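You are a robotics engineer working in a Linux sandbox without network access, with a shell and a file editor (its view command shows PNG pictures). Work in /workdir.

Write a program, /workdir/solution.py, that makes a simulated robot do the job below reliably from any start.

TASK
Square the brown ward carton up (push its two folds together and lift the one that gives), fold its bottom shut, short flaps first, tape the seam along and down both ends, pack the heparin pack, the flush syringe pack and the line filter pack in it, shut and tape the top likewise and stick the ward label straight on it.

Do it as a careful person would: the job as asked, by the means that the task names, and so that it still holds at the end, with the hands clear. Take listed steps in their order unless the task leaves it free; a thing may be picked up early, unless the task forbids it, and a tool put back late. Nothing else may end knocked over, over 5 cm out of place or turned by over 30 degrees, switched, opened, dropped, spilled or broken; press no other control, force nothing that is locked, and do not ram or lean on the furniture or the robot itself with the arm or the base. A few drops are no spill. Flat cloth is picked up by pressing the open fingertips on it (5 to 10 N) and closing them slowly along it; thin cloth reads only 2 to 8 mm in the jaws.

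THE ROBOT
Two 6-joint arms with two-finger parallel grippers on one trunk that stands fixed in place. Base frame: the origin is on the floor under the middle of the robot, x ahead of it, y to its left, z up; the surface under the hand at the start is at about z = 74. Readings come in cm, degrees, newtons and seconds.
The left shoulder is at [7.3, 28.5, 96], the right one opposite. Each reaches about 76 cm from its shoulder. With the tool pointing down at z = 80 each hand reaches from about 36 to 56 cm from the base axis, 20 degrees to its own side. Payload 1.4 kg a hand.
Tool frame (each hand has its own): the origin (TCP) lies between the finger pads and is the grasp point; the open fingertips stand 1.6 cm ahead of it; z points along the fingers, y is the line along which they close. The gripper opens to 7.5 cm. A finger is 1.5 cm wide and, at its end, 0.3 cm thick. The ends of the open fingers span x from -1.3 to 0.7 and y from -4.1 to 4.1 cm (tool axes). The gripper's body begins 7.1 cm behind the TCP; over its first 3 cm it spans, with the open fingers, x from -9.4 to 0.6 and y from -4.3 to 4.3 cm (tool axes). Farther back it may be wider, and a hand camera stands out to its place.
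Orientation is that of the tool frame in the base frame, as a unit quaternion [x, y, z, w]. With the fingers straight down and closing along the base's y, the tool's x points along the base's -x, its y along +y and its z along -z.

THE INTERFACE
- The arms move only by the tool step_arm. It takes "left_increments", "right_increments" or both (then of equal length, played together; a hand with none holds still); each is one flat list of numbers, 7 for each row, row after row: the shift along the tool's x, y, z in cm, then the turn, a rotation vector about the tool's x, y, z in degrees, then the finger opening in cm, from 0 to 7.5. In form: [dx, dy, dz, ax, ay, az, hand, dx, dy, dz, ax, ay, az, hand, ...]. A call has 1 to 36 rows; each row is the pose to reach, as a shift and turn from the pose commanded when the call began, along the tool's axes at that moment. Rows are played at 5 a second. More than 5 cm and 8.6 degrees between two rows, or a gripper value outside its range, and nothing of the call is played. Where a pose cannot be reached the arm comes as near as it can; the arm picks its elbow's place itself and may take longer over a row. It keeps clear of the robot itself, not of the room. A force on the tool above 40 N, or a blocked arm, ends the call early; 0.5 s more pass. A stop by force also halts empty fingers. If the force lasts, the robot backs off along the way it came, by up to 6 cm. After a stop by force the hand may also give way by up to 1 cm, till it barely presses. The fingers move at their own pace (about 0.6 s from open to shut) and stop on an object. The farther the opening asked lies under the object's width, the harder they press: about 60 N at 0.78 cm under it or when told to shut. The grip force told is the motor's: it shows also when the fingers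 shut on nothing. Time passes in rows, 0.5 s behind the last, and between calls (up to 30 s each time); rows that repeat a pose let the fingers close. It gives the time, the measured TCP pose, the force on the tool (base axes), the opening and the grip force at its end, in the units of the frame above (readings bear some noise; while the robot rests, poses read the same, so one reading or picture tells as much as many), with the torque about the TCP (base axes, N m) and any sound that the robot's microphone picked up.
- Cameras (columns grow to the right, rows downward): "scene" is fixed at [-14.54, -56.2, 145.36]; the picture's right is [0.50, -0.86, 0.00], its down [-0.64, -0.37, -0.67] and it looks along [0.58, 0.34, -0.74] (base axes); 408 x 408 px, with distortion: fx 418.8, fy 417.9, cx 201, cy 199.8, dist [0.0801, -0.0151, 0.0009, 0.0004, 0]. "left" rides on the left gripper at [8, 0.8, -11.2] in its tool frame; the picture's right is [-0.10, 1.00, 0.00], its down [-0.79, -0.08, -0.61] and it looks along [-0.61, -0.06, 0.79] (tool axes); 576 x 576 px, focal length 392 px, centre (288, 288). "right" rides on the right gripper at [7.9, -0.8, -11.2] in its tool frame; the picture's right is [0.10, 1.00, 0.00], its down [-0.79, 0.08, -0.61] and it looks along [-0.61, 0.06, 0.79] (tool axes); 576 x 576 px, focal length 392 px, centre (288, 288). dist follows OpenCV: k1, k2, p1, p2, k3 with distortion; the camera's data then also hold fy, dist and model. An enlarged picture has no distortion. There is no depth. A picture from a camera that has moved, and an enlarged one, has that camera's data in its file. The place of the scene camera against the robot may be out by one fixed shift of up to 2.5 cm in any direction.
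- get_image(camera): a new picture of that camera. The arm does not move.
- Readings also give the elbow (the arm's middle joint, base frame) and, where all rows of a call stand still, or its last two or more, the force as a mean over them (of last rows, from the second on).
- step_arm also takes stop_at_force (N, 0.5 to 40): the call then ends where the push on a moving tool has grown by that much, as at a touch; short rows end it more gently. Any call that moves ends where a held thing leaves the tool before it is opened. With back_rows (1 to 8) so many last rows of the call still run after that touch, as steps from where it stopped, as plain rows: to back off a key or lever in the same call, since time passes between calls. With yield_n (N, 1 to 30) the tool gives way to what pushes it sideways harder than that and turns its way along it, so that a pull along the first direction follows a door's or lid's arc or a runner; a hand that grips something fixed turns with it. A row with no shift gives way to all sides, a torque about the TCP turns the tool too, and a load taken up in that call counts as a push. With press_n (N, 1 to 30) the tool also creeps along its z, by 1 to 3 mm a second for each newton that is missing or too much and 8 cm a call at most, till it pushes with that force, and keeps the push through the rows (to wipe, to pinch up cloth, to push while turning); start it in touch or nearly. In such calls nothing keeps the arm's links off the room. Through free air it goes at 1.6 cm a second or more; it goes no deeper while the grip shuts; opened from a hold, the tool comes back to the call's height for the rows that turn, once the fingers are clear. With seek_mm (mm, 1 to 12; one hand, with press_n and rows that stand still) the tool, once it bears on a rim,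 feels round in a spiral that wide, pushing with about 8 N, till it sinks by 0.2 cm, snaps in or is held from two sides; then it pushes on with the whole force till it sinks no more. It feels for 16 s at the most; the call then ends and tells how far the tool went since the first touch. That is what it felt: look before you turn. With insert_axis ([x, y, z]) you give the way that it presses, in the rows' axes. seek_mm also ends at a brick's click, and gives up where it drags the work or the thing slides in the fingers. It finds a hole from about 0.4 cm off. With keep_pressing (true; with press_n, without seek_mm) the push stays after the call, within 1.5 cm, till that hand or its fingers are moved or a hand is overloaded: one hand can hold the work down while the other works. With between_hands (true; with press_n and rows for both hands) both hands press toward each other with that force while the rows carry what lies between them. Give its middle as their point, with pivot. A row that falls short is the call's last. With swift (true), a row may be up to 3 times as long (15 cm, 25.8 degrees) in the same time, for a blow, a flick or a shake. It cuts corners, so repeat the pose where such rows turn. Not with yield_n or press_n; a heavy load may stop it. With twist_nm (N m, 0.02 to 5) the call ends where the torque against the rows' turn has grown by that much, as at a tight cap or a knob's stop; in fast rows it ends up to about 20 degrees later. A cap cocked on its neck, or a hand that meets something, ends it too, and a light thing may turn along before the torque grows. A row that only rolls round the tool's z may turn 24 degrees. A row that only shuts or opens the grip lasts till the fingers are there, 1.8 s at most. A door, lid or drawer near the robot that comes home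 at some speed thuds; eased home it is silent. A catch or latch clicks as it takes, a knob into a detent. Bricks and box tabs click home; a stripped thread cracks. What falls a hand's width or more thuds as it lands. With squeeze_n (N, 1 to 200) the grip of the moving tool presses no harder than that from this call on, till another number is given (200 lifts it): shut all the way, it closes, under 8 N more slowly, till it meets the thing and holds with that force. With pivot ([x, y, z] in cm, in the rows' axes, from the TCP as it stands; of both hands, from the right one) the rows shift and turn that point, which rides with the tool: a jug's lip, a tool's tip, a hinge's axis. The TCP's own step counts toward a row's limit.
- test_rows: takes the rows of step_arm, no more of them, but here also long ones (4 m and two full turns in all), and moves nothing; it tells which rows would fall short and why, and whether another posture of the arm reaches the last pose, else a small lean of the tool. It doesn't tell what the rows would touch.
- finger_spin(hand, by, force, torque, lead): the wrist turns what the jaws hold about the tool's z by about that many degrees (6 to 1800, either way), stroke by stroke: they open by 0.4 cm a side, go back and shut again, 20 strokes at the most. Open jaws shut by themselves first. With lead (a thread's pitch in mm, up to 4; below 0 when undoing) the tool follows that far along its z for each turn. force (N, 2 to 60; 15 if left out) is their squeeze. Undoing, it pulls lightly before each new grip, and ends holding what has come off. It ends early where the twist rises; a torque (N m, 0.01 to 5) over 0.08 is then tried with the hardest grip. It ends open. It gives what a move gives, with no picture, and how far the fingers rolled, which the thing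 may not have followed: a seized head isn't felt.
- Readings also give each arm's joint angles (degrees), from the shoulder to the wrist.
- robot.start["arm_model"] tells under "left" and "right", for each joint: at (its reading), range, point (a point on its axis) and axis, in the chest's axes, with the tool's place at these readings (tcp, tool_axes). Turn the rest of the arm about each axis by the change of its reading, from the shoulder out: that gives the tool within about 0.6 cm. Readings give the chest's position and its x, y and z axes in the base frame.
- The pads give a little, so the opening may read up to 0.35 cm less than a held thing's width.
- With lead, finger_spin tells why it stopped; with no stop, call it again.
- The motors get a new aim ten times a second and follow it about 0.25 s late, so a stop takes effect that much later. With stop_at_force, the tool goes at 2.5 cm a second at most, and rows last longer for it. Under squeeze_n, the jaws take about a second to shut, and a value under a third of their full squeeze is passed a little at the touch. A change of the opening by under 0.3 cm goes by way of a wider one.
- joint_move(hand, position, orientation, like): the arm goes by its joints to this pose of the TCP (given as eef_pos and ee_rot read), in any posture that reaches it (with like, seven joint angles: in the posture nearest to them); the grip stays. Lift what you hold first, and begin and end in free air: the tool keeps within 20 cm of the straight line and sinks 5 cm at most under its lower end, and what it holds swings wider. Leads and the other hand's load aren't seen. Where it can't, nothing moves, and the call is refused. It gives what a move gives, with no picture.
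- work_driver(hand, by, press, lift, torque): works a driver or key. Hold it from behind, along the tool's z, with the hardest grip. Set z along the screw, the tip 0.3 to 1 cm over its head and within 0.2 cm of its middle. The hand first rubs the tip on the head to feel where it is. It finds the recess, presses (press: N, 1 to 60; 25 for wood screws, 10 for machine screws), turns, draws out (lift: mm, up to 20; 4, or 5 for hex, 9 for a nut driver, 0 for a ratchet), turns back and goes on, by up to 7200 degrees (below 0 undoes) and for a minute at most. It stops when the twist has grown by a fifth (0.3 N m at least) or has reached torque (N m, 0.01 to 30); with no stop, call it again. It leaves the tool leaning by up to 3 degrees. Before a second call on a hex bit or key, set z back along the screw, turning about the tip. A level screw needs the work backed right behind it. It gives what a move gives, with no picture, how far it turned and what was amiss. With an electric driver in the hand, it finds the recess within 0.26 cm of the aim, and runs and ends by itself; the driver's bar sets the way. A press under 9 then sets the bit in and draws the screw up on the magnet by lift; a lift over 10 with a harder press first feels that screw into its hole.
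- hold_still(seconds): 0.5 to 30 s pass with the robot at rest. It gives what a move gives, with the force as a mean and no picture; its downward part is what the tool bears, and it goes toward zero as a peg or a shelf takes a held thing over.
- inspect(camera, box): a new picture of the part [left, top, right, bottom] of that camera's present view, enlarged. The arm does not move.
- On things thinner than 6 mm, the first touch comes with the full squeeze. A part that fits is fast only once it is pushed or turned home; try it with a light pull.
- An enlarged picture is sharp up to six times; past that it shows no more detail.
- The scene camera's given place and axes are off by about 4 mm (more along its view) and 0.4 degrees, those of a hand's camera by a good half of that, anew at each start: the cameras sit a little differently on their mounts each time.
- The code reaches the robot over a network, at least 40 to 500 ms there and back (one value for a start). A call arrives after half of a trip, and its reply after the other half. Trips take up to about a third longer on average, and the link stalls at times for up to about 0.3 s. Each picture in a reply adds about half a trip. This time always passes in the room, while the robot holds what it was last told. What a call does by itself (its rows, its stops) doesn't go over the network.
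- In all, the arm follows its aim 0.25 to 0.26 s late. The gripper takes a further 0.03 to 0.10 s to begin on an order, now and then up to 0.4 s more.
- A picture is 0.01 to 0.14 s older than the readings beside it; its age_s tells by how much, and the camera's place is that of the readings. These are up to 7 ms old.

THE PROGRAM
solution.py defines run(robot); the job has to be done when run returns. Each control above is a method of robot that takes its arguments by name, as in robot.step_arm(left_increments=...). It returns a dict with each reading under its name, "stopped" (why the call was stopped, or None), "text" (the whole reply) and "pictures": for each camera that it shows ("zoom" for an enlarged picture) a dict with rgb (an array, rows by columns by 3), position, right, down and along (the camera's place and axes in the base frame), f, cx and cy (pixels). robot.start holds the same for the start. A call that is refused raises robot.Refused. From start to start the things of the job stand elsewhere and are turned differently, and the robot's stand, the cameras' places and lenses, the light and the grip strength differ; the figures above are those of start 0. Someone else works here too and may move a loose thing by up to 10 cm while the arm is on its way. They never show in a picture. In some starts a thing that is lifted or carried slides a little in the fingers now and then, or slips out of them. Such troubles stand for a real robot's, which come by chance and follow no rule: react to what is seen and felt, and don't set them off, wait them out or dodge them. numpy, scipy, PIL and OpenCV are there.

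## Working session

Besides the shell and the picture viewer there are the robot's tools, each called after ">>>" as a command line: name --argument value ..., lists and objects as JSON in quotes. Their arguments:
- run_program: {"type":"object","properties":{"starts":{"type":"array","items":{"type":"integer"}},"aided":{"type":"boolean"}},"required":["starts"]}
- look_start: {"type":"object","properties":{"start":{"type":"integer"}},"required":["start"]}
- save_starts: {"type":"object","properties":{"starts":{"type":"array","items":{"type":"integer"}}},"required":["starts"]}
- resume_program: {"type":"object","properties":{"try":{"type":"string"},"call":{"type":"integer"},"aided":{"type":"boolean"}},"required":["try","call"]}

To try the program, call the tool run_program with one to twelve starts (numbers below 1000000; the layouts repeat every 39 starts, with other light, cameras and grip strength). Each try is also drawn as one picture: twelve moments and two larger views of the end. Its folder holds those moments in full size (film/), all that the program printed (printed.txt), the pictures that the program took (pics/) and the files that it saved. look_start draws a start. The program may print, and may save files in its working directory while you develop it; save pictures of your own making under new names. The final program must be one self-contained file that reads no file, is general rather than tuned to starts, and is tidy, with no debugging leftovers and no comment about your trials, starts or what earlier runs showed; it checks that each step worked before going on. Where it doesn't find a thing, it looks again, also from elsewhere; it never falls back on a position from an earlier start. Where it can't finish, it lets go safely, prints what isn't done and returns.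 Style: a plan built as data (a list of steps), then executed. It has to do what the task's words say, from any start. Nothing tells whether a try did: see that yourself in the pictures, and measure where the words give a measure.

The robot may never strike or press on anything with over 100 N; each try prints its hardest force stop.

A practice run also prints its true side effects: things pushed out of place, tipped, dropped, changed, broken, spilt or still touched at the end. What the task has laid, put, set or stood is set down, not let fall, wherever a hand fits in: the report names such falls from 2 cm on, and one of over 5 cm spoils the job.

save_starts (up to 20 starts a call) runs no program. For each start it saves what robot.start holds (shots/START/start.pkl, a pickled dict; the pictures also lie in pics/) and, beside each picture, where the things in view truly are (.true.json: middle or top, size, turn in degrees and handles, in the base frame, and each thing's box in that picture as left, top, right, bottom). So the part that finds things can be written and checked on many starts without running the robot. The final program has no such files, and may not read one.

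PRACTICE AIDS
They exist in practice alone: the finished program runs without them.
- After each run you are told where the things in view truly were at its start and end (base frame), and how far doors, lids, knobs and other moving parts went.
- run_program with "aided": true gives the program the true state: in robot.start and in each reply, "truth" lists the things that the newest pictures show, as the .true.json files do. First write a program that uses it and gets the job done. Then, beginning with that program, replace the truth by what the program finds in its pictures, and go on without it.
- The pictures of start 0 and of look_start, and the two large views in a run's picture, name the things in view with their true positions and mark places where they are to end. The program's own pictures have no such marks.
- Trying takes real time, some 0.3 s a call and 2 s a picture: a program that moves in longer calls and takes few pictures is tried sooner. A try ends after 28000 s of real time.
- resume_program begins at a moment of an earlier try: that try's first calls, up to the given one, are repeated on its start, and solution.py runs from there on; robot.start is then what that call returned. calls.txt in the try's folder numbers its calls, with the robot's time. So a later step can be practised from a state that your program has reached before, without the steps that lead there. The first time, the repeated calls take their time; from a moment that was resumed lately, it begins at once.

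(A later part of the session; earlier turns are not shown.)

```bash
cd /workdir; cat runs/091_start22/printed.txt | cut -c1-260 | tail -80
```

```text
   carton [ 39.6 -27.9  94.    2.9   0.3  -1.7   1.9   2.3] 210 0.95 ('miss', array([-0.2, -0.2, -0.1]), 'bbf=90 fbf=90 lbf=90 lw=87 rbf=93 rw=87')
   slide heparin pack right [60.53 -5.35] [59.03 -2.35] 0 room 1.8
   touch 0.2 -0.06   touch 0.6 0.03   grip heparin pack [59.51 -2.33 45.82] -1 20 10 0.8
   take heparin pack 0.31
   carton [ 39.7 -28.   94.1   4.   -0.8  -0.9   1.9   4.9] 135 0.7 ('miss', array([-0.1, -0.4, -0. ]), 'bbf=90 fbf=90 lbf=90 lw=87 rw=87')
  [0.19 0.17 0.07]  [ 0.03  0.25 -0.  ]  [ 0.16  0.44 -0.07]   packed 48 {'heparin pack': (array([ 5.3, -4.3, -8. ]), -5, 0)}
== 11 pack #330 187s 
   slide flush syringe pack right [ 68.05 -10.25] [ 62.05 -10.25] 0 room 2.9
   touch 0.2 -0.05   touch 0.6 -0.02   grip flush syringe pack [ 62.15 -10.23  63.45] -1 20 10 1.1
   take flush syringe pack 0.25
   carton [ 39.4 -27.5  97.3   5.8  -1.   -1.7   1.9   3.7] 135 0.69 ('miss', array([ 0.1, -0.4,  0.7]), 'bbf=90 fbf=90 lw=87 rbf=93 rw=87')
  [0.28 0.08 0.19]  [0.31 0.04 0.2 ]  [ 0.28 -0.01  0.21]   packed 65 {'flush syringe pack': (array([-2.6,  2.5, -8.3]), 5, 0)}
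== 12 pack #378 154s 
   slide line filter pack right [ 74.94 -29.57] [ 64.44 -29.57] 0 room 1.0
   touch 0.2 0.15   touch 0.6 0.38   touch 1.0 0.43   grip line filter pack [ 63.74 -29.63  63.61] -1 20 10 3.5
   take line filter pack 0.2
   carton [ 38.8 -28.2  96.1   8.8  -1.3  -2.1   1.9   4.6] 162 0.65 ('miss', array([ 0.1, -0.9, -0. ]), 'bbf=90 fbf=90 lw=87 rbf=90 rw=87')
  [0.11 0.21 0.19]  [0.27 0.32 0.09]  [ 0.32  0.67 -0.04]   packed 31 {'line filter pack': (array([-3.8, -5. , -8.1]), 7, 0)}
== 13 pack #427 154s 
   clamp left [-0.84  0.   -0.54] [ 0.54 -0.   -0.84]
   clamp right [ 0.61 -0.2  -0.77] [-0.58  0.55 -0.6 ]
#439 carried l[40.9, -13.3, 79.5] r[47.7, -34.7, 79.5] b[37.1, -26.6, 79.5] [51.6, -21.4, 79.5] -73.0 90 bbf=90 fbf=90 ltf=1 lw=87 rbf=90 rtf=1 rw=87
   carton [ 43.9 -24.  108.2   2.8   2.1  -1.5   1.6   2.6] 218 0.97 ('miss', array([-0.4,  0. ,  0.6]), 'bbf=90 fbf=90 lw=87 rbf=90 rw=87')
== 14 straighten #443 60s 
#449 pinched far [ 0. -2.  6.] [ 0.    0.17 -0.98] l[40.6, -12.9, 79.5] r[47.5, -34.2, 79.5] b[36.8, -26.2, 79.5] [51.3, -20.8, 79.5] -72.0 90 bbf=90 ltf=1 lw=87 rbf=90 rtf=2 rw=87
#452 twisted 55 l[39.9, -12.8, 79.5] r[47.4, -33.9, 79.5] b[36.6, -26.2, 79.5] [50.8, -20.5, 79.5] -71.0 90 bbf=90 ltf=1 lw=87 rbf=90 rtf=52 rw=87
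   carton [ 43.5 -23.4 109.6   2.6   1.7  -0.8  29.1   2.4] 215 0.94 ('miss', array([-0.3,  0. ,  0.3]), 'bbf=90 lw=87 rbf=90 rtf=28 rw=87')
#465 pinched near [0. 4. 6.] [ 0.   -0.17 -0.98] l[40.1, -12.9, 79.5] r[47.5, -34.0, 79.5] b[36.7, -26.2, 79.5] [50.9, -20.6, 79.5] -71.0 90 bbf=90 ltf=1 lw=87 rbf=90 rtf=28 rw=87
#468 twisted 54 l[40.1, -12.8, 79.5] r[47.6, -33.9, 79.5] b[36.7, -26.2, 79.5] [51.0, -20.5, 79.5] -71.0 90 bbf=90 ltf=51 lw=87 rbf=90 rtf=28 rw=87
   carton [ 43.7 -23.4 109.2   1.9  29.4   0.1  28.9   1.8] 196 0.97 ('miss', array([-0.1, -0.2, -0.1]), 'bbf=90 ltf=28 lw=87 rbf=90 rtf=28 rw=87')
   backs [-0.91 -0.04 -0.42] [ 0.42  0.02 -0.91]
   crease (np.float64(-2.0), 10, 8) (np.float64(1.159805985942904), 'carton inner flap')
#482 astride [-4.79 -2.05 -2.73] l[40.1, -11.9, 79.5] r[46.9, -33.2, 79.5] b[36.3, -25.2, 79.5] [50.7, -19.9, 79.5] -72.0 90 bbf=90 ltf=28 lw=87 rbf=90 rtf=123 rw=87
#485 creased far 2.64 2.85 16.3 l[40.0, -12.2, 79.5] r[47.2, -33.4, 79.5] b[36.5, -25.6, 79.5] [50.8, -20.0, 79.5] -71.0 90 bbf=90 ltf=28 lw=87 rbf=90 rtf=138 rw=87
   carton [ 43.4 -22.9 109.3   2.2  27.4  -0.3  84.9   1. ] 257 0.99 ('miss', array([-0.2, -0.1,  0.6]), 'bbf=90 ltf=28 lw=87 rbf=90 rtf=91 rw=87')
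   backs [-0.46  0.68 -0.57] [ 0.32 -0.48 -0.82]
#502 bent near 0 [-5.62  0.15 -1.23] l[39.9, -11.8, 79.5] r[47.2, -32.9, 79.5] b[36.4, -25.1, 79.5] [50.7, -19.5, 79.5] -71.0 90 bbf=90 ltf=108 lw=87 rbf=90 rtf=82 rw=87
   carton [ 43.4 -22.5 109.4   2.   62.5   0.3  80.3   0.8] 236 0.98 ('miss', array([-0.1, -0.2,  0.4]), 'bbf=90 ltf=64 lw=87 rbf=90 rtf=82 rw=87')
   crease (np.float64(-2.0), 10, 8) (np.float64(1.0763115284527913), 'carton outer flap')
#513 astride [-4.53  1.91 -2.95] l[39.9, -11.7, 79.5] r[47.2, -32.9, 79.5] b[36.4, -25.1, 79.5] [50.7, -19.5, 79.5] -71.0 90 bbf=90 ltf=124 lw=87 rbf=90 rtf=82 rw=87
#516 creased near 2.83 3.16 16.4 l[39.8, -11.5, 79.5] r[46.8, -32.7, 79.5] b[36.1, -24.8, 79.5] [50.5, -19.4, 79.5] -72.0 90 bbf=90 ltf=136 lw=87 rbf=90 rtf=82 rw=87
   carton [ 43.2 -22.4 108.7   2.   80.4   0.2  80.    0.7] 188 0.95 ('miss', array([-0.1, -0.3,  0.5]), 'ltf=81 lw=87 rbf=90 rtf=82 rw=87')
== 15 fold_short_flaps #525 400s 
#531 pinched outer [0.  9.3 5.8] [-0.   -0.91 -0.42] l[39.7, -11.5, 79.5] r[46.8, -32.7, 79.5] b[36.1, -24.9, 79.5] [50.4, -19.4, 79.5] -72.0 90 ftf=1 ltf=81 lw=87 rbf=90 rtf=82 rw=87
#534 twisted 88 l[39.9, -11.6, 79.5] r[46.9, -32.8, 79.5] b[36.1, -24.7, 79.5] [50.7, -19.8, 79.5] -72.0 90 ftf=83 ltf=89 lw=90 rbf=90 rtf=89 rw=90
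   carton [ 43.4 -22.4 108.9  -0.3  81.2  -0.2  83.1  46.4] 262 0.96 ('miss', array([-0.1, -0.2,  0.4]), 'bbf=90 ftf=47 ltf=87 lw=90 rbf=90 rtf=87 rw=90')
#548 pinched inner [ 0.  -9.3  5.8] [ 0.    0.97 -0.26] l[40.3, -11.5, 79.5] r[47.3, -32.8, 79.5] b[36.5, -24.6, 79.5] [51.1, -19.7, 79.5] -72.0 90 bbf=90 btf=-1 ftf=47 ltf=87 lw=90 rbf=90 rtf=87 rw=90
#551 twisted 85 l[40.1, -11.4, 79.5] r[47.8, -32.4, 79.5] b[36.8, -24.5, 79.5] [51.2, -19.2, 79.5] -70.0 90 bbf=90 btf=81 ftf=47 ltf=89 lw=90 rbf=90 rtf=89 rw=90
   carton [ 43.8 -22.1 110.4  -0.4  81.5  46.2  84.1  46.1] 244 0.95 ('miss', array([-0.1, -0.2,  0.6]), 'bbf=90 btf=46 ftf=47 ltf=87 lw=90 rtf=87 rw=90')
== 16 fold_long_flaps #558 168s 
   clamp left [-0.84  0.   -0.54] [ 0.54 -0.   -0.84]
   clamp right [ 0.52 -0.38 -0.77] [-0.38  0.7  -0.6 ]
#563 carried l[35.6, -14.2, 79.5] r[49.2, -32.0, 79.5] b[36.3, -27.8, 79.5] [48.5, -18.4, 79.5] -53.0 90 bbf=90 btf=46 ftf=46 ltf=87 lw=90 rtf=87 rw=90
   carton [ 42.4 -23.3 127.6   0.1  81.1  44.4  84.2  44.4] 232 0.96 ('miss', array([ 0. , -0.2,  0.2]), 'btf=46 ftf=46 ltf=87 lw=90 rbf=90 rtf=87 rw=90')
   take tape gun 0.01
   gun in hand [-0.3  -0.3  -0.5  -0.38  0.   -1.12] [-0.03 -0.03  0.1  -0.19  2.27 -0.07] [0.38 0.38 0.43 1.23 1.66 1.41] 32 0.71 [-0.04 -0.09 -0.06] ('miss', array([-0.4, -0.1,  0.4]), 89)
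#587 shut [ 8.34 -0.07 -0.54] l[35.6, -14.2, 79.5] r[49.2, -32.0, 79.5] b[36.3, -27.7, 79.5] btf=90 ftf=90 ltf=90 lw=90 rtf=90 rw=90
 -14.2,-5.1: -0.4 -0.3 0.0; -12.4,-4.8: 0.5 0.1 -0.1;  ! 590 ['heard: rip']
 -12.4,-4.6: -0.0 0.1 -0.1 rip;  ! 591 ['heard: rip']
 -12.4,-3.6: -0.1 0.1 0.1 rip; -12.4,-2: 0.1 -0.0 0.0;  ! 593 ['heard: rip']
 -12.4,0.2: -0.6 0.2 -0.5 rip;  ! 594 ['heard: rip']
 -12.05,1.2: -4.1 -0.2 -0.0 rip; -11.2,1.6: -3.7 -0.3 0.4; -8,1.6: -0.6 0.6 0.4;  ! 597 ['heard: rip']
 -4,1.6: 1.6 0.1 0.3 rip;  ! 598 ['heard: rip, rip']
 0.5,1.6: 0.5 -0.1 0.3 rip rip;#599 half r[49.2, -32.0, 79.5] b[36.3, -27.8, 79.5] btf=90 ftf=90 ltf=91 rtf=91 rw=90
   hold [ 3.  -5.7  0.6] [-0.7   0.3  -0.64] (np.float64(1.8130780894118348), 'carton outer wall')
  ! 606 ['heard: rip']
 3.5,1.6: 0.1 0.2 0.2 rip;  ! 607 ['heard: rip, rip']
 7,1.6: -0.0 0.3 0.1 rip rip;  ! 608 ['heard: rip, rip']
 10.5,1.6: 0.2 -0.0 0.2 rip rip; 13.4,1: -0.5 0.1 0.8; 13,-1: 0.2 -0.3 0.3;  ! 611 ['heard: rip']
 12.3,-1.3: 0.1 -0.3 0.0 rip;  ! 612 ['heard: rip']
 12.3,-3: 0.1 0.1 -0.1 rip;  ! 613 ['heard: rip']
 12.3,-4.6: 0.1 0.1 -0.1 rip; 12.3,-4.7: 0.2 0.0 -0.1;#615 down l[35.7, -14.3, 79.5] r[49.3, -32.0, 79.5] b[36.4, -27.9, 79.5] btf=90 ftf=90 ltf=90 lw=90 rtf=90 rw=90
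 13.2,-4.8: 0.8 -0.3 -0.6; 13.5,-4.8: 0.8 0.2 -0.7; 15.3,-4.8: 1.3 0.1 -0.7; 18,-5.5: 1.1 -0.0 -0.9; 20.5,-6: 1.0 -0.2 -0.7;  ! 621 ['heard: snap']
 23,-6.5: 0.9 -0.3 -0.6 snap;   carton [ 42.6 -23.4 127.9   0.2  90.   90.   90.   90. ] 250 0.99 ('miss', array([ 0.1, -0.3,  0.3]), 'btf=90 ftf=90 ltf=90 lw=90 rtf=90 rw=90')
   carton [ 42.2 -23.7 126.3   0.3  90.   90.   90.   90. ] 113 0.89 ('miss', array([-0.3, -0.6, -1.3]), 'btf=90 ftf=90 ltf=90 lw=90 rtf=90 rw=90')
   tape ##################### ###########........
== 17 tape #635 441s 
   carton [ 42.4 -23.5 127.8   0.2  90.   90.   90.   90. ] 245 0.99 ('miss', array([-0.1, -0.3,  0.2]), 'btf=90 ftf=90 ltf=90 lw=90 rtf=90 rw=90')
   label way right ((30, 15, -90), 15) [ 0.  -2.8  0.6] 90.0 0.7
TROUBLE 642 stick_label no hand can take the label to the carton ['stick_label:2238', 'peel_label:2189', 'choose_label_way:2183']
```

```bash
cd /workdir; cat src/a_geometry.py src/b_driver.py
```

```text
import re
from contextlib import suppress
from copy import copy
from functools import lru_cache
from itertools import product

import cv2
import numpy as np
from scipy.linalg import block_diag
from scipy.spatial.distance import cdist

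# ---------------------------------------------------------------- geometry (cm, degrees, newtons)

X, Y, Z = np.eye(3)
ZERO = np.zeros(3)
TABLE = 74.0


def unit(v):
    v = np.asarray(v, float)
    return v / np.linalg.norm(v)


def cross(a, b):
    return np.array([a[1] * b[2] - a[2] * b[1], a[2] * b[0] - a[0] * b[2], a[0] * b[1] - a[1] * b[0]])


def sin(deg):
    return np.sin(np.radians(deg))


def cos(deg):
    return np.cos(np.radians(deg))


def wrap(deg, period=360):
    return (deg + period / 2) % period - period / 2


def bearing(v):
    return np.degrees(np.arctan2(v[1], v[0]))


def heading(azimuth, elevation=0):
    return np.array([cos(azimuth) * cos(elevation), sin(azimuth) * cos(elevation), sin(elevation)])


def turn(vector):
    """Rotation matrix of a rotation vector."""
    return cv2.Rodrigues(np.radians(np.asarray(vector, float)))[0]


def turn_vector(R):
    return np.degrees(cv2.Rodrigues(np.ascontiguousarray(R))[0].ravel())


def axes(z, x=None, y=None):
    """A frame with this z axis, and its x or y axis as near as can be to the given one."""
    z = unit(z)
    if x is None:
        x = cross(y, z)
    x = unit(x - z * np.dot(x, z))
    return np.column_stack([x, cross(z, x), z])


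class Pose:
    def __init__(self, p=ZERO, R=np.eye(3)):
        self.p, self.R = np.array(p, float), np.array(R, float)

    def __matmul__(self, other):
        return Pose(self.at(other.p), self.R @ other.R)

    def __add__(self, shift):
        return Pose(self.p + shift, self.R)

    def __sub__(self, shift):
        return Pose(self.p - shift, self.R)

    def at(self, *points):
        """Local points in the outer frame."""
        return np.asarray(points[0] if len(points) == 1 else points, float) @ self.R.T + self.p

    def local(self, points):
        return (np.asarray(points, float) - self.p) @ self.R

    def inverse(self):
        return Pose(-self.p @ self.R, self.R.T)

    def turned(self, vector, about):
        R = turn(vector)
        return Pose(about + R @ (self.p - about), R @ self.R)

    def toward(self, other, share):
        return Pose(self.p + (other.p - self.p) * share, self.R @ turn(turn_vector(self.R.T @ other.R) * share))

    def gap(self, other):
        return np.linalg.norm(other.p - self.p), np.linalg.norm(turn_vector(self.R.T @ other.R))

    @property
    def yaw(self):
        return bearing(self.R[:, 0])


def level(x, y, z, yaw):
    return Pose([x, y, z], turn(Z * yaw))


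def placing(point, R, at):
    """The pose with axes R whose local point 'at' lies on the given point."""
    return Pose(point - R @ at, R)


# ---------------------------------------------------------------- the arms

SIDE = {'left': 1, 'right': -1}
OTHER = {'left': 'right', 'right': 'left'}
LIMITS = np.array([[-148, 173], [-88, 118], [2, 175], [-88, 88], [2, 178], [-118, 118]], float)
STIFFNESS = np.array([400, 400, 300, 14, 14, 10.0])
FLANGE = np.array([[0, 0, 1], [0, 1, 0], [-1, 0, 0]], float)
OPEN = 7.5
TIP = np.array([-0.3, 0, 1.6])


def shoulder(hand):
    return np.array([6, 30 * SIDE[hand], 96.0])


def forward(hand, q):
    """The tool's pose, and the places of shoulder, elbow, both wrist joints and the motor that stands out from the second."""
    s = SIDE[hand]
    R = turn(Z * -s * q[0])
    joints = [shoulder(hand) + R @ [2, 0, 0]]
    for angle, link in ((q[1], [0, 0, 26.4]), (q[2] - 90, [24.5, 0, 6]), (q[3], [7.4, 0, 0])):
        R = R @ turn(Y * angle)
        joints.append(joints[-1] + R @ link)
    motor, R = joints[-1] + R[:, 2] * 7, R @ turn(Z * s * (q[4] - 90)) @ turn(X * -s * q[5])
    return Pose(joints[-1] + R @ [16.63, 0, -4.4], R @ FLANGE), joints + [motor]


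def inverse(hand, pose):
    """Joint angles for a pose, and how many degrees they keep from their ends (below 0: out of reach)."""
    s, upper, fore = SIDE[hand], 26.4, 25.22
    w = pose.at(-4.4, 0, -16.63) - shoulder(hand)
    azimuth = bearing(w)
    R = turn(Z * -azimuth) @ pose.R @ FLANGE.T
    yaw = np.degrees(np.arcsin(np.clip(R[1, 0], -1, 1)))
    pitch = (bearing([R[0, 0], -R[2, 0]]) + 90) % 360 - 90
    R = turn(Z * -yaw) @ turn(Y * -pitch) @ R
    out, up = np.hypot(w[0], w[1]) - 2 - 7.4 * cos(pitch), w[2] + 7.4 * sin(pitch)
    span = np.hypot(out, up)
    bend = np.degrees(np.arccos(np.clip((span ** 2 - upper ** 2 - fore ** 2) / (2 * upper * fore), -1, 1)))
    lean = bearing([up, out]) - bearing([upper + fore * cos(bend), fore * sin(bend)])
    q = np.array([-s * azimuth, lean, bend + 13.76, pitch - lean - bend + 76.24, 90 + s * yaw, -s * bearing(R[1:, 1])])
    return q, min((q - LIMITS[:, 0]).min(), (LIMITS[:, 1] - q).min(), 8 * (upper + fore - span))


def jacobian(hand, q):
    """Shift and turn of the tool for one degree of each joint."""
    here = forward(hand, q)[0]
    moved = [forward(hand, q + step)[0] for step in np.eye(6) * 0.05]
    return np.array([np.r_[m.p - here.p, turn_vector(m.R @ here.R.T)] for m in moved]).T / 0.05


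def pushing(hand, pose, force, at=TIP, twist=ZERO):
    """The pose to command so that the soft arm, standing at 'pose', pushes with this force at a point of the tool."""
    q = inverse(hand, pose)[0]
    torque = jacobian(hand, q).T @ np.r_[np.asarray(force) * 0.573, cross(pose.R @ at, force) * 0.01 + twist]
    return forward(hand, q + np.degrees(torque / STIFFNESS))[0]


@lru_cache(64)
def hand_balls(opening):
    """Balls (x, y, z, radius) in the tool frame that fill fingers, gripper and camera."""
    finger = [(-0.3, 0.15, 1.4, 0.2), (0.2, 0.3, 0, 0.4), (-1.2, 0.3, 0, 0.4), (0.1, 0.5, -2.7, 0.5), (-3, 0.6, -1.8, 0.6),
              (-5.2, 0.5, -3.2, 0.5), (-3, 1, -4, 1), (0, 0.6, -5.6, 0.6), (-8.8, 0.6, -6, 0.6), (-4.4, 1.1, -5.6, 1.2)]
    balls = [(x, s * (opening / 2 + y), z, r) for x, y, z, r in finger for s in (1, -1)]
    balls += [(x, y, -8.6, 1.6) for x in (-7.9, -4.4, -0.9) for y in (-2.8, 0, 2.8)]
    return np.array(balls + [(-4.4, 0, -12.5, 3.3), (2, 0, -11.8, 1.2), (5, 0, -11.8, 1.2), (8.7, 0, -12, 2)])


def carried(pose, balls):
    return np.column_stack([pose.at(balls[:, :3]), balls[:, 3]])


def arm_balls(hand, pose, opening, q=None):
    """Balls in the base frame that fill the hand and the arm."""
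    root, elbow, pitch, yaw, motor = forward(hand, inverse(hand, pose)[0] if q is None else q)[1]
    links = [(*motor, 3.3), (*(motor + yaw) / 2, 3.2), (*yaw, 3.9), (*pitch, 4)] + [(*(pitch + (elbow - pitch) * share), 3.5) for share in (0.25, 0.5, 0.75, 1)]
    links += [(*(root + (elbow - root) * share), 4.5) for share in (0.55, 0.78)]
    return np.vstack([carried(pose, hand_balls(opening)), links])


def between(one, other):
    return (cdist(one[:, :3], other[:, :3]) - one[:, None, 3] - other[None, :, 3]).min()


CUBE = np.array([[x, y, z] for x in (-0.5, 0.5) for y in (-0.5, 0.5) for z in (-0.5, 0.5)])


class Box:
    def __init__(self, pose, size):
        self.pose, self.size = pose, np.array(size, float)

    def corners(self):
        return self.pose.at(CUBE * self.size)

    def hides(self, eye, points):
        """Which of the points lie behind the box as seen from the eye."""
        start = self.pose.local(eye)
        ray = self.pose.local(points) - start + 1e-9
        one, two = (-self.size / 2 - start) / ray, (self.size / 2 - start) / ray
        enters, leaves = np.minimum(one, two).max(axis=1), np.maximum(one, two).min(axis=1)
        return (enters < leaves) & (leaves > 0) & (enters < 1 - 0.6 / np.linalg.norm(ray, axis=1))

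    def balls(self, step=3):
        """Balls that roughly fill the box."""
        radius = min(self.size.min(), step) / 2
        ticks = [np.linspace(radius - side / 2, side / 2 - radius, 1 + int(np.ceil((side - 2 * radius) / step))) for side in self.size]
        return carried(self.pose, np.array([(*point, radius) for point in product(*ticks)]))


class Drum(Box):
    """A cylinder about the z axis."""
    RING = np.array([[cos(a) / 2, sin(a) / 2, z] for a in range(0, 360, 15) for z in (-0.5, 0.5)])

    def corners(self):
        return self.pose.at(self.RING * self.size)

    def balls(self, step=3):
        radius = min(self.size.min(), step) / 2
        return carried(self.pose, np.insert(self.RING[::3] * (self.size - 2 * radius), 3, radius, axis=1))


class Obstacles:
    """Named boxes, to measure the distance to."""

    def __init__(self, boxes, skip=()):
        self.names = [name for name in boxes if not any(word in name for word in skip)]
        self.R = np.array([boxes[name].pose.R for name in self.names])
        self.p = np.array([boxes[name].pose.p for name in self.names])[:, None]
        self.half = np.array([boxes[name].size / 2 for name in self.names])[:, None]
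        self.round = np.array([type(boxes[name]) is Drum for name in self.names])

    def gaps(self, balls):
        """The distance from each box to each ball."""
        local = np.abs((balls[:, :3] - self.p) @ self.R)
        local[self.round, :, :2] = np.linalg.norm(local[self.round, :, :2], axis=2, keepdims=True) * [1, 0]
        beyond = local - self.half
        return np.linalg.norm(np.maximum(beyond, 0), axis=2) + np.minimum(beyond.max(axis=2), 0) - balls[:, 3]

    def nearest(self, balls):
        return min(zip(self.gaps(balls).min(axis=1), self.names))


TRUNK = {'crossbar': Box(Pose([4.25, 0, 81.7]), (26.5, 88, 8.5)),
         'mast': Box(Pose([-3, 0, 120]), (10, 10, 80)),
         'left base': Box(Pose([6, 30, 91]), (12, 12, 16)),
         'right base': Box(Pose([6, -30, 91]), (12, 12, 16))}


# ---------------------------------------------------------------- moving the arms

class Trouble(Exception):
    """A step did not go as planned."""


class Slip(Trouble):
    """What was between the fingers has left them."""


def insist(move, *arguments, **options):
    """Repeats a move that was stopped only because what the fingers touched gave way."""
    for _ in range(3):
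        with suppress(Slip):
            return move(*arguments, **options)
    return move(*arguments, **options)


class Calibration:
    """How far each arm truly stands from its readings: six joints, the camera's mount (turn, shift) and the arm's foot."""
    PART = {'left': slice(0, 15), 'right': slice(15, 30)}
    AT_FIRST = np.tile([1.5, 1, 1, 2.5, 2.5, 2.5] + [0.3] * 3 + [0.25] * 3 + [0.3] * 3, 2)
    DRIFT = np.tile([0.06] * 3 + [0.15] * 3 + [0] * 6 + [0.04] * 3, 2)
    EACH_VIEW = np.array([0.35] * 3 + [0.15] * 3)

    def __init__(self):
        self.offset, self.doubt = np.zeros(30), np.diag(self.AT_FIRST ** 2)

    def true(self, hand, pose, sign=1):
        """The true pose for one that is read; with sign -1, the other way round."""
        offset, q = sign * self.offset[self.PART[hand]], inverse(hand, pose)[0]
        read, true = forward(hand, q)[0], forward(hand, q + offset[:6])[0]
        return Pose(pose.p + true.p - read.p + offset[12:], true.R @ read.R.T @ pose.R)

    def mount(self, hand, given):
        offset = self.offset[self.PART[hand]]
        return Pose(given.p + offset[9:12], turn(offset[6:9]) @ given.R)

    def slopes(self, hand, tool, camera):
        """How each offset turns a camera about the tool's point, and shifts it."""
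        lever = np.radians([cross(axis, tool.p - camera.p) for axis in tool.R.T]).T
        none, slopes = np.zeros((3, 3)), np.zeros((6, 30))
        slopes[:, self.PART[hand]] = np.hstack([np.roll(jacobian(hand, inverse(hand, tool)[0]), 3, axis=0),
                                                np.block([[tool.R, none, none], [lever, tool.R, np.eye(3)]])])
        return slopes


class Arms:
    """Plays paths of (pose, opening) on the robot and keeps track of what was commanded. All poses are true ones."""

    def __init__(self, robot):
        self.robot, self.reading, self.calibration = robot, robot.start, Calibration()
        self.sent = {hand: self.read(hand) for hand in SIDE}
        self.command, self.lag = dict(self.sent), {hand: Pose() for hand in SIDE}
        self.opening = {hand: min(OPEN, self.width(hand) + 0.1) for hand in SIDE}

    def read(self, hand):
        return Pose(self.reading[hand + '_eef_pos'], forward(hand, np.delete(self.reading[hand + '_joint angles'], 2))[0].R)

    def pose(self, hand):
        return self.calibration.true(hand, self.read(hand))

    def width(self, hand):
        return self.reading[hand + '_gripper_width']

    def call(self, name, **arguments):
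        reply = getattr(self.robot, name)(**arguments)
        if 'left_eef_pos' in reply:
            self.reading = reply
        return reply

    def for_motors(self, hand, pose):
        lag = self.lag[hand]
        pose = self.calibration.true(hand, Pose(pose.p + lag.p, lag.R @ pose.R), -1)
        q, margin = inverse(hand, pose)
        if margin < -12:
            raise Trouble('the %s hand does not reach that far' % hand)
        return pose if margin > 1 else forward(hand, np.clip(q, LIMITS[:, 0] + 1, LIMITS[:, 1] - 1))[0]

    def take_stock(self, hand):
        """Works out anew which true pose the motors have been sent to."""
        pose, lag = self.calibration.true(hand, self.sent[hand]), self.lag[hand]
        self.command[hand] = Pose(pose.p - lag.p, lag.R.T @ pose.R)

    def rows(self, paths):
        """The paths for the motors, at equal length and in steps that one row can take; short ones where the arms are close."""
        rows, last = {hand: [] for hand in paths}, dict(self.sent)
        for k in range(max(map(len, paths.values()))):
            step = {hand: path[min(k, len(path) - 1)] for hand, path in paths.items()}
            ahead = {**last, **{hand: self.for_motors(hand, pose) for hand, (pose, _) in step.items()}}
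            close = between(*(arm_balls(hand, ahead[hand], OPEN) for hand in SIDE)) < 8
            count = 1 + int(max((np.array(last[hand].gap(ahead[hand])) / ((1.6, 5.2) if close else (4.7, 8.2))).max() for hand in step))
            for hand, (_, opening) in step.items():
                rows[hand] += [(last[hand].toward(ahead[hand], (n + 1) / count), opening) for n in range(count)]
            last = ahead
        return rows

    def increments(self, hand, rows):
        sent = self.sent[hand]
        return [round(float(number), 4) for pose, opening in rows for number in (*sent.local(pose.p), *turn_vector(sent.R.T @ pose.R), opening)]

    def play(self, paths, **options):
        """Plays one path for each named hand, together. Returns what was said of it."""
        rows, text = self.rows(paths), ''
        for first in range(0, max(map(len, rows.values())), 36):
            parts = {hand: path[first:first + 36] for hand, path in rows.items()}
            reply = self.call('step_arm', **options, **{hand + '_increments': self.increments(hand, part) for hand, part in parts.items()})
            text += reply['text']
            short = [line for line in reply['text'].splitlines() if 'out of reach' in line]
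            for hand, part in parts.items():
                self.sent[hand], self.opening[hand] = part[-1]
                if reply['stopped'] or any(line.startswith(hand) for line in short):
                    self.sent[hand], self.lag[hand] = self.read(hand), Pose()
                self.take_stock(hand)
            if reply['stopped'] or short:
                raise (Slip if 'left the tool' in reply['text'] else Trouble)(reply['stopped'] or short[0])
        self.command.update({hand: path[-1][0] for hand, path in paths.items()})
        return text

    def line(self, hand, *goals, opening=None, speed=3.0, spin=7.0, rows=1):
        """A path of straight pieces from the commanded pose through the goals."""
        path, start = [], self.command[hand]
        opening = self.opening[hand] if opening is None else opening
        for goal in goals:
            length, angle = start.gap(goal)
            count = int(np.ceil(max(rows, length / speed, angle / spin)))
            path += [(start.toward(goal, (k + 1) / count), opening) for k in range(count)]
            start = goal
        return path

    def swing(self, hand, *goals, opening=None):
        """A path through the goals along which the joints turn evenly."""
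        path, start = [], self.command[hand]
        opening = self.opening[hand] if opening is None else opening
        for goal in goals:
            q0, q1 = inverse(hand, start)[0], inverse(hand, goal)[0]
            count = 1
            while True:
                poses = [start] + [forward(hand, q0 + (q1 - q0) * k / count)[0] for k in range(1, count)] + [goal]
                worst = max(max(a.gap(b)[0] / 4.2, a.gap(b)[1] / 7.8) for a, b in zip(poses, poses[1:]))
                if worst <= 1:
                    break
                if count > 150:
                    raise Trouble('no smooth way for the %s hand' % hand)
                count = int(np.ceil(count * worst))
            path += [(pose, opening) for pose in poses[1:]]
            start = goal
        return path

    def move(self, hand, *goals, opening=None, speed=3.0, spin=7.0, rows=1, **options):
        return self.play({hand: self.line(hand, *goals, opening=opening, speed=speed, spin=spin, rows=rows)}, **options)

    def grip(self, hand, opening, squeeze=200):
        self.play({hand: [(self.command[hand], opening)] * 4}, squeeze_n=squeeze)
        return self.width(hand)

    def settle(self, *hands, within=0.15, tries=2):
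        """Takes out what the soft joints lag behind the command."""
        for _ in range(tries):
            if all(max(np.array(self.pose(hand).gap(self.command[hand])) / (1, 10)) < within for hand in hands):
                break
            for hand in hands:
                now, goal, lag = self.pose(hand), self.command[hand], self.lag[hand]
                self.lag[hand] = Pose(lag.p + goal.p - now.p, goal.R @ now.R.T @ lag.R)
            self.play({hand: self.line(hand, self.command[hand]) for hand in hands})

    def touch(self, hand, pose, way, at=TIP):
        """Feels along the way for a surface that is expected at this pose. Returns how much farther on it lies."""
        before = (self.pose(hand).at(at) - pose.at(at)) @ way
        for depth in np.arange(0.2, 2.7, 0.4):
            self.move(hand, pose + way * depth, speed=0.5)
            reached = (self.pose(hand).at(at) - pose.at(at)) @ way
            print('   touch', round(depth, 1), round(reached, 2), end='')  #dev
            if reached < depth - 0.45 and reached < before + 0.15:
                return reached
            before = reached
        raise Trouble('the %s hand felt nothing where it should have touched' % hand)
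```

```bash
cd /workdir; cat src/c_room.py src/e_things.py
```

```text
# ---------------------------------------------------------------- keeping clear of things

def pointing(azimuth, pitch, roll=0):
    """Tool axes for fingers that point this far below the horizon; without roll the camera hangs under them."""
    return axes(heading(azimuth, -pitch), x=heading(azimuth, -pitch - 90)) @ turn(Z * roll)


def radial(hand, point):
    return bearing(point - shoulder(hand))


def post(hand, azimuth, reach, height, pitch, roll=0):
    return Pose(shoulder(hand) * [1, 1, 0] + heading(azimuth) * reach + Z * height, pointing(azimuth, pitch, roll))


def postures(hand, point, swings, pitches, rolls=(0,), pitch=None):
    """Tool axes for work at a point, each with a cost for how far it is from the plainest."""
    pitch = np.mean(pitches) if pitch is None else pitch
    return [(abs(a) * 0.008 + abs(p - pitch) * 0.015 + abs(r) * 0.004, pointing(radial(hand, point) + a, p, r))
            for a, p, r in product(swings, pitches, rolls)]


REST = {'left': post('left', -38, 20, 98, 96), 'right': post('right', -60, 20, 98, 96)}
EMPTY = np.zeros((0, 4))


def resting(hand):
    return arm_balls(hand, REST[hand], OPEN)


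class Mover(Arms):
    """Chooses postures and ways that keep clear of the boxes in self.things."""

    def __init__(self, robot):
        super().__init__(robot)
        self.things, self.load = {}, {hand: EMPTY for hand in SIDE}

    def balls(self, hand, pose=None, opening=None, q=None):
        pose, opening = pose or self.command[hand], self.opening[hand] if opening is None else opening
        opening = self.width(hand) if len(self.load[hand]) else opening
        return np.vstack([arm_balls(hand, pose, opening, q), carried(pose, self.load[hand])])

    def gauge(self, hand, opening=None, skip=(), other=None, extra=(), apart=1):
        """A function that gives the least clearance (cm) of the arm at some poses, and what limits it.

        Five degrees to a joint's end count as 1 cm, and so do 2.5 cm to the other arm beyond what they are to keep apart."""
        obstacles = Obstacles({**TRUNK, **self.things, **dict(extra), 'table': Box(Pose(Z * (TABLE - 10)), (400, 400, 20))}, skip)
        other = self.balls(OTHER[hand]) if other is None else other

        def room(poses, floor=-99):
            angles, least = [], (99, '')
            for pose in poses:
                q, margin = inverse(hand, pose)
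                angles.append(q)
                least = min(least, (margin / 5, 'reach'))
                if least[0] <= floor:
                    return least
            for pose, q in zip(poses, angles):
                balls = self.balls(hand, pose, opening, q)
                least = min(least, obstacles.nearest(balls), (99 if 'arm' in skip else (between(balls, other) - apart) / 2.5, 'arm'))
                if least[0] <= floor:
                    break
            return least
        return room

    def best(self, hand, choices, poses, enough=2.5, **options):
        """Of (cost, choice) pairs the one whose poses have the most room for their cost: (score, choice, room, limit)."""
        best, gauge = (-99, None, -99, 'reach'), self.gauge(hand, **options)
        for cost, choice in sorted(choices, key=lambda pair: pair[0]):
            if enough - cost <= best[0]:
                break
            room, limit = gauge(poses(choice), best[0] + cost)
            score = min(room, enough, 4 * room - 1.5) - cost
            if score > best[0]:
                best = score, choice, room, limit
        return best

    def too_close(self, hand, poses, opening):
        """Asks the robot about poses near the other arm. If it refuses them, returns the gap that they leave."""
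        opening, other = self.opening[hand] if opening is None else opening, self.balls(OTHER[hand])
        gaps = [between(arm_balls(hand, pose, opening), other) for pose in poses]
        rows = [(self.for_motors(hand, pose), opening) for pose, gap in zip(poses, gaps) if gap < 9]
        if rows and 'other arm' in self.call('test_rows', **{hand + '_increments': self.increments(hand, rows[::1 + len(rows) // 36])})['text']:
            return max(min(gaps), 0.1)
        return None

    def choose(self, hand, choices, poses, **options):
        apart = 1
        for _ in range(6):
            _, choice, room, limit = self.best(hand, choices, poses, apart=apart, **options)
            if room < 0.1:
                break
            refused = 'other' not in options and 'arm' not in options.get('skip', ()) and self.too_close(hand, poses(choice), options.get('opening'))
            if not refused:
                return choice
            apart = refused + 0.5
        raise Trouble('no room for the %s hand (%s)' % (hand, limit))

    def route(self, hand, goal, opening=None, skip=()):
        """A path to the goal that keeps clear of everything."""
        start, opening = self.command[hand], self.opening[hand] if opening is None else opening
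        gauge = self.gauge(hand, opening, skip)
        ends = [(pose.p, gauge([pose])[0] - 0.3) for pose in (start, goal)]
        want = np.clip(min(room for _, room in ends), 1.2, 2.5)

        def clearance(poses, floor):
            """Near its ends a way may be as tight as they are."""
            least = 99
            for pose in poses:
                room = gauge([pose])[0]
                if room < min(there + 0.2 * max(0, np.linalg.norm(pose.p - end) - 2) for end, there in ends):
                    least = min(least, room)
                if least <= floor:
                    break
            return least

        def raised(pose, up, back):
            return pose + (Z * up - pose.R[:, 2] * back)

        lifts = [(0, 0), (5, 0), (0, 6), (6, 6), (12, 0), (12, 8), (20, 6)]
        ways = [(sum(a) + sum(b), [raised(p, *lift) for p, lift in ((start, a), (goal, b)) if any(lift)]) for a in lifts for b in lifts]
        ways = [way for _, way in sorted(ways, key=lambda pair: pair[0])]
        middle = (inverse(hand, start)[0] + inverse(hand, goal)[0]) / 2
        spread = np.random.default_rng(0).normal(size=(150, 6)) * [20, 25, 25, 25, 20, 30]
        for k, q in enumerate(np.clip(middle + spread, LIMITS[:, 0] + 15, LIMITS[:, 1] - 15)):
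            way = ways[k % 25]
            ways.append(way[:1] + [forward(hand, q)[0]] + way[1:])
        best, score = None, 0.3
        for way in ways:
            if clearance(way, score) <= score:
                continue
            try:
                path = self.swing(hand, *way, goal, opening=opening)
            except Trouble:
                continue
            room = clearance([pose for pose, _ in path], score)
            if room > score and not self.too_close(hand, [pose for pose, _ in path], opening):
                best, score = path, room
            if score >= want:
                break
        if best is None:
            raise Trouble('no free way for the %s hand (%s)' % (hand, gauge([start, goal])[1]))
        return [(start, opening)] * (5 if opening < self.opening[hand] - 1 else 0) + best

    def travel(self, hand, goal, opening=None, skip=()):
        self.lag[hand] = Pose()
        self.take_stock(hand)
        if max(self.command[hand].gap(goal)) < 0.5 and opening in (None, self.opening[hand]):
            return
        self.play({hand: self.route(hand, goal, opening, skip)})

    def arrive(self, hand, goal, opening=None, skip=()):
        self.travel(hand, goal, opening, skip)
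        self.settle(hand)

    def rest(self, *hands):
        for hand in hands:
            self.travel(hand, REST[hand])


# ---------------------------------------------------------------- the things of the job, as (colour, box) parts about a foot on the table

PACKS = {'heparin pack': ('blue', (10, 5.2, 4.2)), 'flush syringe pack': ('green', (13, 4.6, 3.6)), 'line filter pack': ('red', (7.5, 5, 4))}
HUB = np.array([3.8, 0.8, 5.4])
SHAPES = {
    'flat carton': [('card', Box(Pose([0, 0, 0.2]), (36.7, 25.3, 0.3))),
                    ('card', Box(Pose([-7.45, 0, 1.1]), (21.8, 25.3, 0.3))),
                    ('card', Box(Pose([10.95, 0, 0.85], turn(Y * 2)), (14.8, 25.3, 0.3)))],
    'tape gun': [('red', Box(Pose([-9.5, -1.75, 2.9]), (11.6, 2.2, 3.0))),
                 ('dark', Drum(Pose([14.15, -5, 2.9]), (2.4, 2.4, 5.2))),
                 ('tape', Box(level(11.0, -1.5, 2.9, -58), (6.6, 0.1, 4.8))),
                 ('tape', Drum(Pose(HUB - Z * 2.5), (10.5, 10.5, 4.8))),
                 ('red', Drum(Pose(HUB), (7, 7, 0.1)))],
    'ward label': [('dark', Box(Pose([0, 2.6, 3.7]), (11.6, 11.2, 7.4))),
                   ('white', Box(Pose([0, 0, 7.5]), (7.6, 11.4, 0.05)))],
    **{name: [('pack', Box(Pose(Z * size[2] / 2), size))] for name, (_, size) in PACKS.items()}}
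BALLS = {name: np.vstack([box.balls() for _, box in parts]) for name, parts in SHAPES.items()}
MARKS = {'flat carton': ('card', 0.8), 'tape gun': ('red', HUB[2]), 'ward label': ('dark', 5),
         **{name: (colour, size[2] - 0.7) for name, (colour, size) in PACKS.items()}}


def foot(place):
    return level(place[0], place[1], TABLE, place[2])


def parts_of(name, place):
    """The parts of a thing that has this pose, or lies at this (x, y, yaw)."""
    frame = place if isinstance(place, Pose) else foot(place)
    return [(colour, type(box)(frame @ box.pose, box.size)) for colour, box in SHAPES[name]]


class Cover:
    """Scores how well parts cover the pixels of their colours."""

    def __init__(self, views, colours, scale=4, screens=()):
        self.views, self.colours, self.scale = views, list(colours), scale
        self.evidence = [[view.evidence(colour, scale, screens) for colour in self.colours] for view in views]

    def sums(self, parts):
        """The evidence under the parts, and how many pixels that can be seen they cover."""
        total = area = 0
        corners = [box.corners() for _, box in parts]
        for view, evidence in zip(self.views, self.evidence):
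            canvas = view.paint(corners, self.scale, [1 + self.colours.index(colour) for colour, _ in parts])
            left, top, width, height = cv2.boundingRect(canvas)
            window = np.s_[top:top + height, left:left + width]
            for k, layer in enumerate(evidence):
                under = layer[window][canvas[window] == k + 1]
                total, area = total + under.sum(), area + np.abs(under).sum()
        return total, area


def blobs(views, colour, height):
    """The middles and areas (cm2) of the patches of a colour, taken to lie at this height over the table."""
    found = []
    for view in views:
        mask = cv2.morphologyEx(np.uint8(view.colour[colour] * view.open > 0.5), cv2.MORPH_OPEN, np.ones((2, 2)))
        _, _, stats, middles = cv2.connectedComponentsWithStats(mask)
        for pixels, middle in zip(stats[1:, 4], middles[1:]):
            if pixels > 12:
                here, right, down = view.ground([middle, middle + [1, 0], middle + [0, 1]], TABLE + height)
                if np.linalg.norm(here - view.eye.p) < 80:
                    found.append((here, pixels * abs(cross(right - here, down - here)[2])))
    return sorted(found, key=lambda blob: -blob[1])


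def search(views, name, allowed, guess=None, screens=()):
    """The place (x, y, yaw) at which a thing explains the pictures best, and the share of its pixels that agree."""
    colour, height = MARKS[name]
    least = {'card': 60, 'dark': 15}.get(colour, 12 if name == 'tape gun' else 0.4)
    seeds = []
    for spot, area in blobs(views, colour, height):
        if area > least and allowed(spot) and all(np.linalg.norm(spot - seed) > 3 for seed in seeds):
            seeds.append(spot)
    anchor = HUB[:2] if name == 'tape gun' else np.zeros(2)
    cover = Cover(views, {colour for colour, _ in SHAPES[name]}, 2 if name in PACKS else 4, screens)

    def placed(values):
        return np.r_[values[:2] - turn(Z * values[2])[:2, :2] @ anchor, values[2]]

    def score(values):
        return cover.sums(parts_of(name, placed(values)))[0]

    period = 360 if name in ('tape gun', 'ward label') else 180
    starts = [(*seed[:2], yaw) for seed in seeds[:7] for yaw in range(0, period, 30)]
    tries = sorted((climb(score, start, (2.5, 2.5, 15), 1) for start in starts), key=lambda pair: -pair[0])[:6]
    starts = [values for _, values in tries] + ([] if guess is None else [np.r_[level(*guess[:2], 0, guess[2]).at(*anchor, 0)[:2], guess[2]]])
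    best = None
    for total, values in (climb(score, start, (1.2, 1.2, 8), 3) for start in starts):
        parts = parts_of(name, placed(values))
        share = 0.5 + 0.5 * total / max(1, cover.sums(parts)[1])
        if name in PACKS:
            bands = [(view.colour[colour] * view.paint([parts[0][1].corners()])).sum() for view in views]
            total *= min(1, sum(bands) / (0.04 * max(total, 1) * 4))
        askew = name == 'flat carton' and guess is not None and abs(wrap(values[2] - guess[2], 180)) > 50
        if total > 30 and allowed(values) and not askew and (best is None or total * share ** 4 > best[0]):
            best = total * share ** 4, placed(values), share
    return best and best[1:]


# ---------------------------------------------------------------- the table and what stands on it for good

CELL = 0.5
GRID = np.stack(np.meshgrid(np.arange(-30, 110, CELL), np.arange(-100, 70, CELL), [TABLE], indexing='ij'), axis=-1)[:, :, 0]


def floor_plan(views):
    """For each cell of the table's plane: whether any view shows bare table there, and whether any shows white."""
    bare, white = np.zeros((2, *GRID.shape[:2]), np.float32)
    for view in views:
        pixels = view.project(GRID)
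        near = (view.eye.local(GRID)[..., 2] > 5) & (np.linalg.norm(GRID - view.camera.p, axis=2) < 80)
        for plan, colour in ((bare, 'table'), (white, 'white')):
            np.maximum(plan, sample(view.colour[colour] * view.open, pixels) * near, out=plan)
    bare = cv2.morphologyEx(np.uint8(bare > 0.6), cv2.MORPH_OPEN, np.ones((5, 5)))
    _, patches, stats, _ = cv2.connectedComponentsWithStats(bare)
    bare = (stats[patches, 4] * CELL ** 2 > 80) & (patches > 0)
    return bare, (white > 0.5) & ~bare


class Desk:
    """The table's frame (x away from the robot, y to the left), its edges, the walls behind and to the left, and the leaflet."""

    def __init__(self, views, carton):
        bare, white = floor_plan(views)
        cells = GRID[bare]
        rim = GRID[bare & (cv2.dilate(np.uint8(white), np.ones((5, 5))) > 0)]

        def straight(yaw):
            return sum((rim @ axis > np.percentile(cells @ axis, 99.8) - 1.5).sum() for axis in (heading(yaw), heading(yaw + 90)))

        self.yaw = max(np.arange(-50, 51) + bearing(carton), key=straight)
        self.frame = level(0, 0, TABLE, self.yaw)
        (self.front, _, _), (self.back, self.left, _) = np.percentile(self.frame.local(cells), (0.1, 99.9), axis=0)
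        self.boxes = {'left wall': Box(self.frame @ Pose([0, self.left + 21, 50]), (400, 40, 100)),
                      'back wall': Box(self.frame @ Pose([self.back + 21, 0, 50]), (40, 400, 100)),
                      'leaflet': self.leaflet(np.float32(white) - bare, self.frame.local([*carton[:2], 0]))}

    def margin(self, points):
        """How far the points lie inside the table's edges."""
        x, y, _ = np.moveaxis(self.frame.local(points), -1, 0)
        return np.min([x - self.front, self.back - x, self.left - y], axis=0)

    def leaflet(self, whiteness, carton):
        """It stands like a tent behind the carton: a straight white foot with bare table before it and beside it."""
        spots = np.stack(np.meshgrid(*[np.arange(-26, 26.1, CELL)] * 2, [0], indexing='ij'), axis=-1)[:, :, 0]
        depth, side, _ = np.moveaxis(self.frame.local(GRID), 2, 0)
        possible = (depth < self.back - 8) & (depth > carton[0] + 10) & (abs(side - carton[1]) < 28)
        yaws, scores = np.arange(-24, 25, 3) + self.yaw, []
        for yaw in yaws:
            x, y, _ = np.moveaxis(spots @ turn(Z * yaw), 2, 0)
            kernel = np.where(abs(y) < 21, np.sign(x) * (abs(x) < 3), -1.0 * ((x > 0) & (x < 5) & (abs(y) < 25)))
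            scores.append(cv2.filter2D(whiteness, -1, kernel / np.abs(kernel).sum()) * possible)
        k, i, j = np.unravel_index(np.argmax(scores), np.shape(scores))
        return Box(level(*GRID[i, j], yaws[k]) @ Pose(ZERO, turn(Y * 20)) @ Pose([8, 0, 10]), (16, 43, 37))


# ---------------------------------------------------------------- the carton once it stands

WALLS = {'near': (0, 11, 15, 0), 'inner': (90, 7.5, 22, 0.4), 'far': (180, 11, 15, 0), 'outer': (270, 7.5, 22, 0.4)}
FLAP, CARD = 7.5, 0.35
ON_FLAPS, ON_BOTTOM = 17.8, 10.8
# For each flap: the hand that twists it in, how far, and its grips in the flap's frame with their costs.
PINCHES = {wall: ('right', 52, [(abs(lean - 20) * 0.01 + abs(along) * 0.05, Pose([0, along * s, 6], axes([0, s * sin(lean), -cos(lean)], y=-X * s)))
                                for lean in range(0, 41, 10) for along in (0, -2, -4)]) for wall, s in (('far', 1), ('near', -1))}
PINCHES.update({wall: ('left', 83, [(abs(pitch - 15) * 0.02, Pose([0, -9.3 * s, 5.8], turn(Z * -90 * s) @ pointing(180, pitch)))
                                    for pitch in range(0, 41, 5)]) for wall, s in (('inner', 1), ('outer', -1))})


class Carton:
    """Its frame lies on the upper rim, with x toward the end near the left arm and y toward the robot.

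    The values are x, y, yaw, how far it is out of square, and how far the four upper flaps are folded in."""

    def __init__(self, values, height):
        self.values, self.height = np.array(values, float), height
        self.frame = level(values[0], values[1], TABLE + height, values[2])
        self.folds = dict(zip(WALLS, self.values[4:]))

    def folded(self, **folds):
        return Carton([*self.values[:4], *{**self.folds, **folds}.values()], self.height)

    def hinge(self, wall):
        """A frame on the wall's upper hinge, with x outward."""
        yaw, distance, _, rise = WALLS[wall]
        to_middle, outward = (self.values[3], 0) if rise else (0, self.values[3])
        return self.frame @ level(*heading(yaw + to_middle)[:2] * distance, rise, yaw + outward)

    def flap(self, wall, fold=None):
        """The same frame turned with the flap, which runs along z."""
        return self.hinge(wall) @ Pose(ZERO, turn(Y * -(self.folds[wall] if fold is None else fold)))

    def boxes(self):
        boxes = {}
        for wall, (_, _, width, rise) in WALLS.items():
            tall = self.height + rise
            boxes['carton %s wall' % wall] = Box(self.hinge(wall) @ Pose(Z * -tall / 2), (CARD, width + 0.2, tall))
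            boxes['carton %s flap' % wall] = Box(self.flap(wall) @ Pose(Z * (FLAP / 2 - 0.1)), (CARD, width - 0.6, FLAP))
        return boxes

    def parts(self):
        return [('card', box) for box in self.boxes().values()]
```

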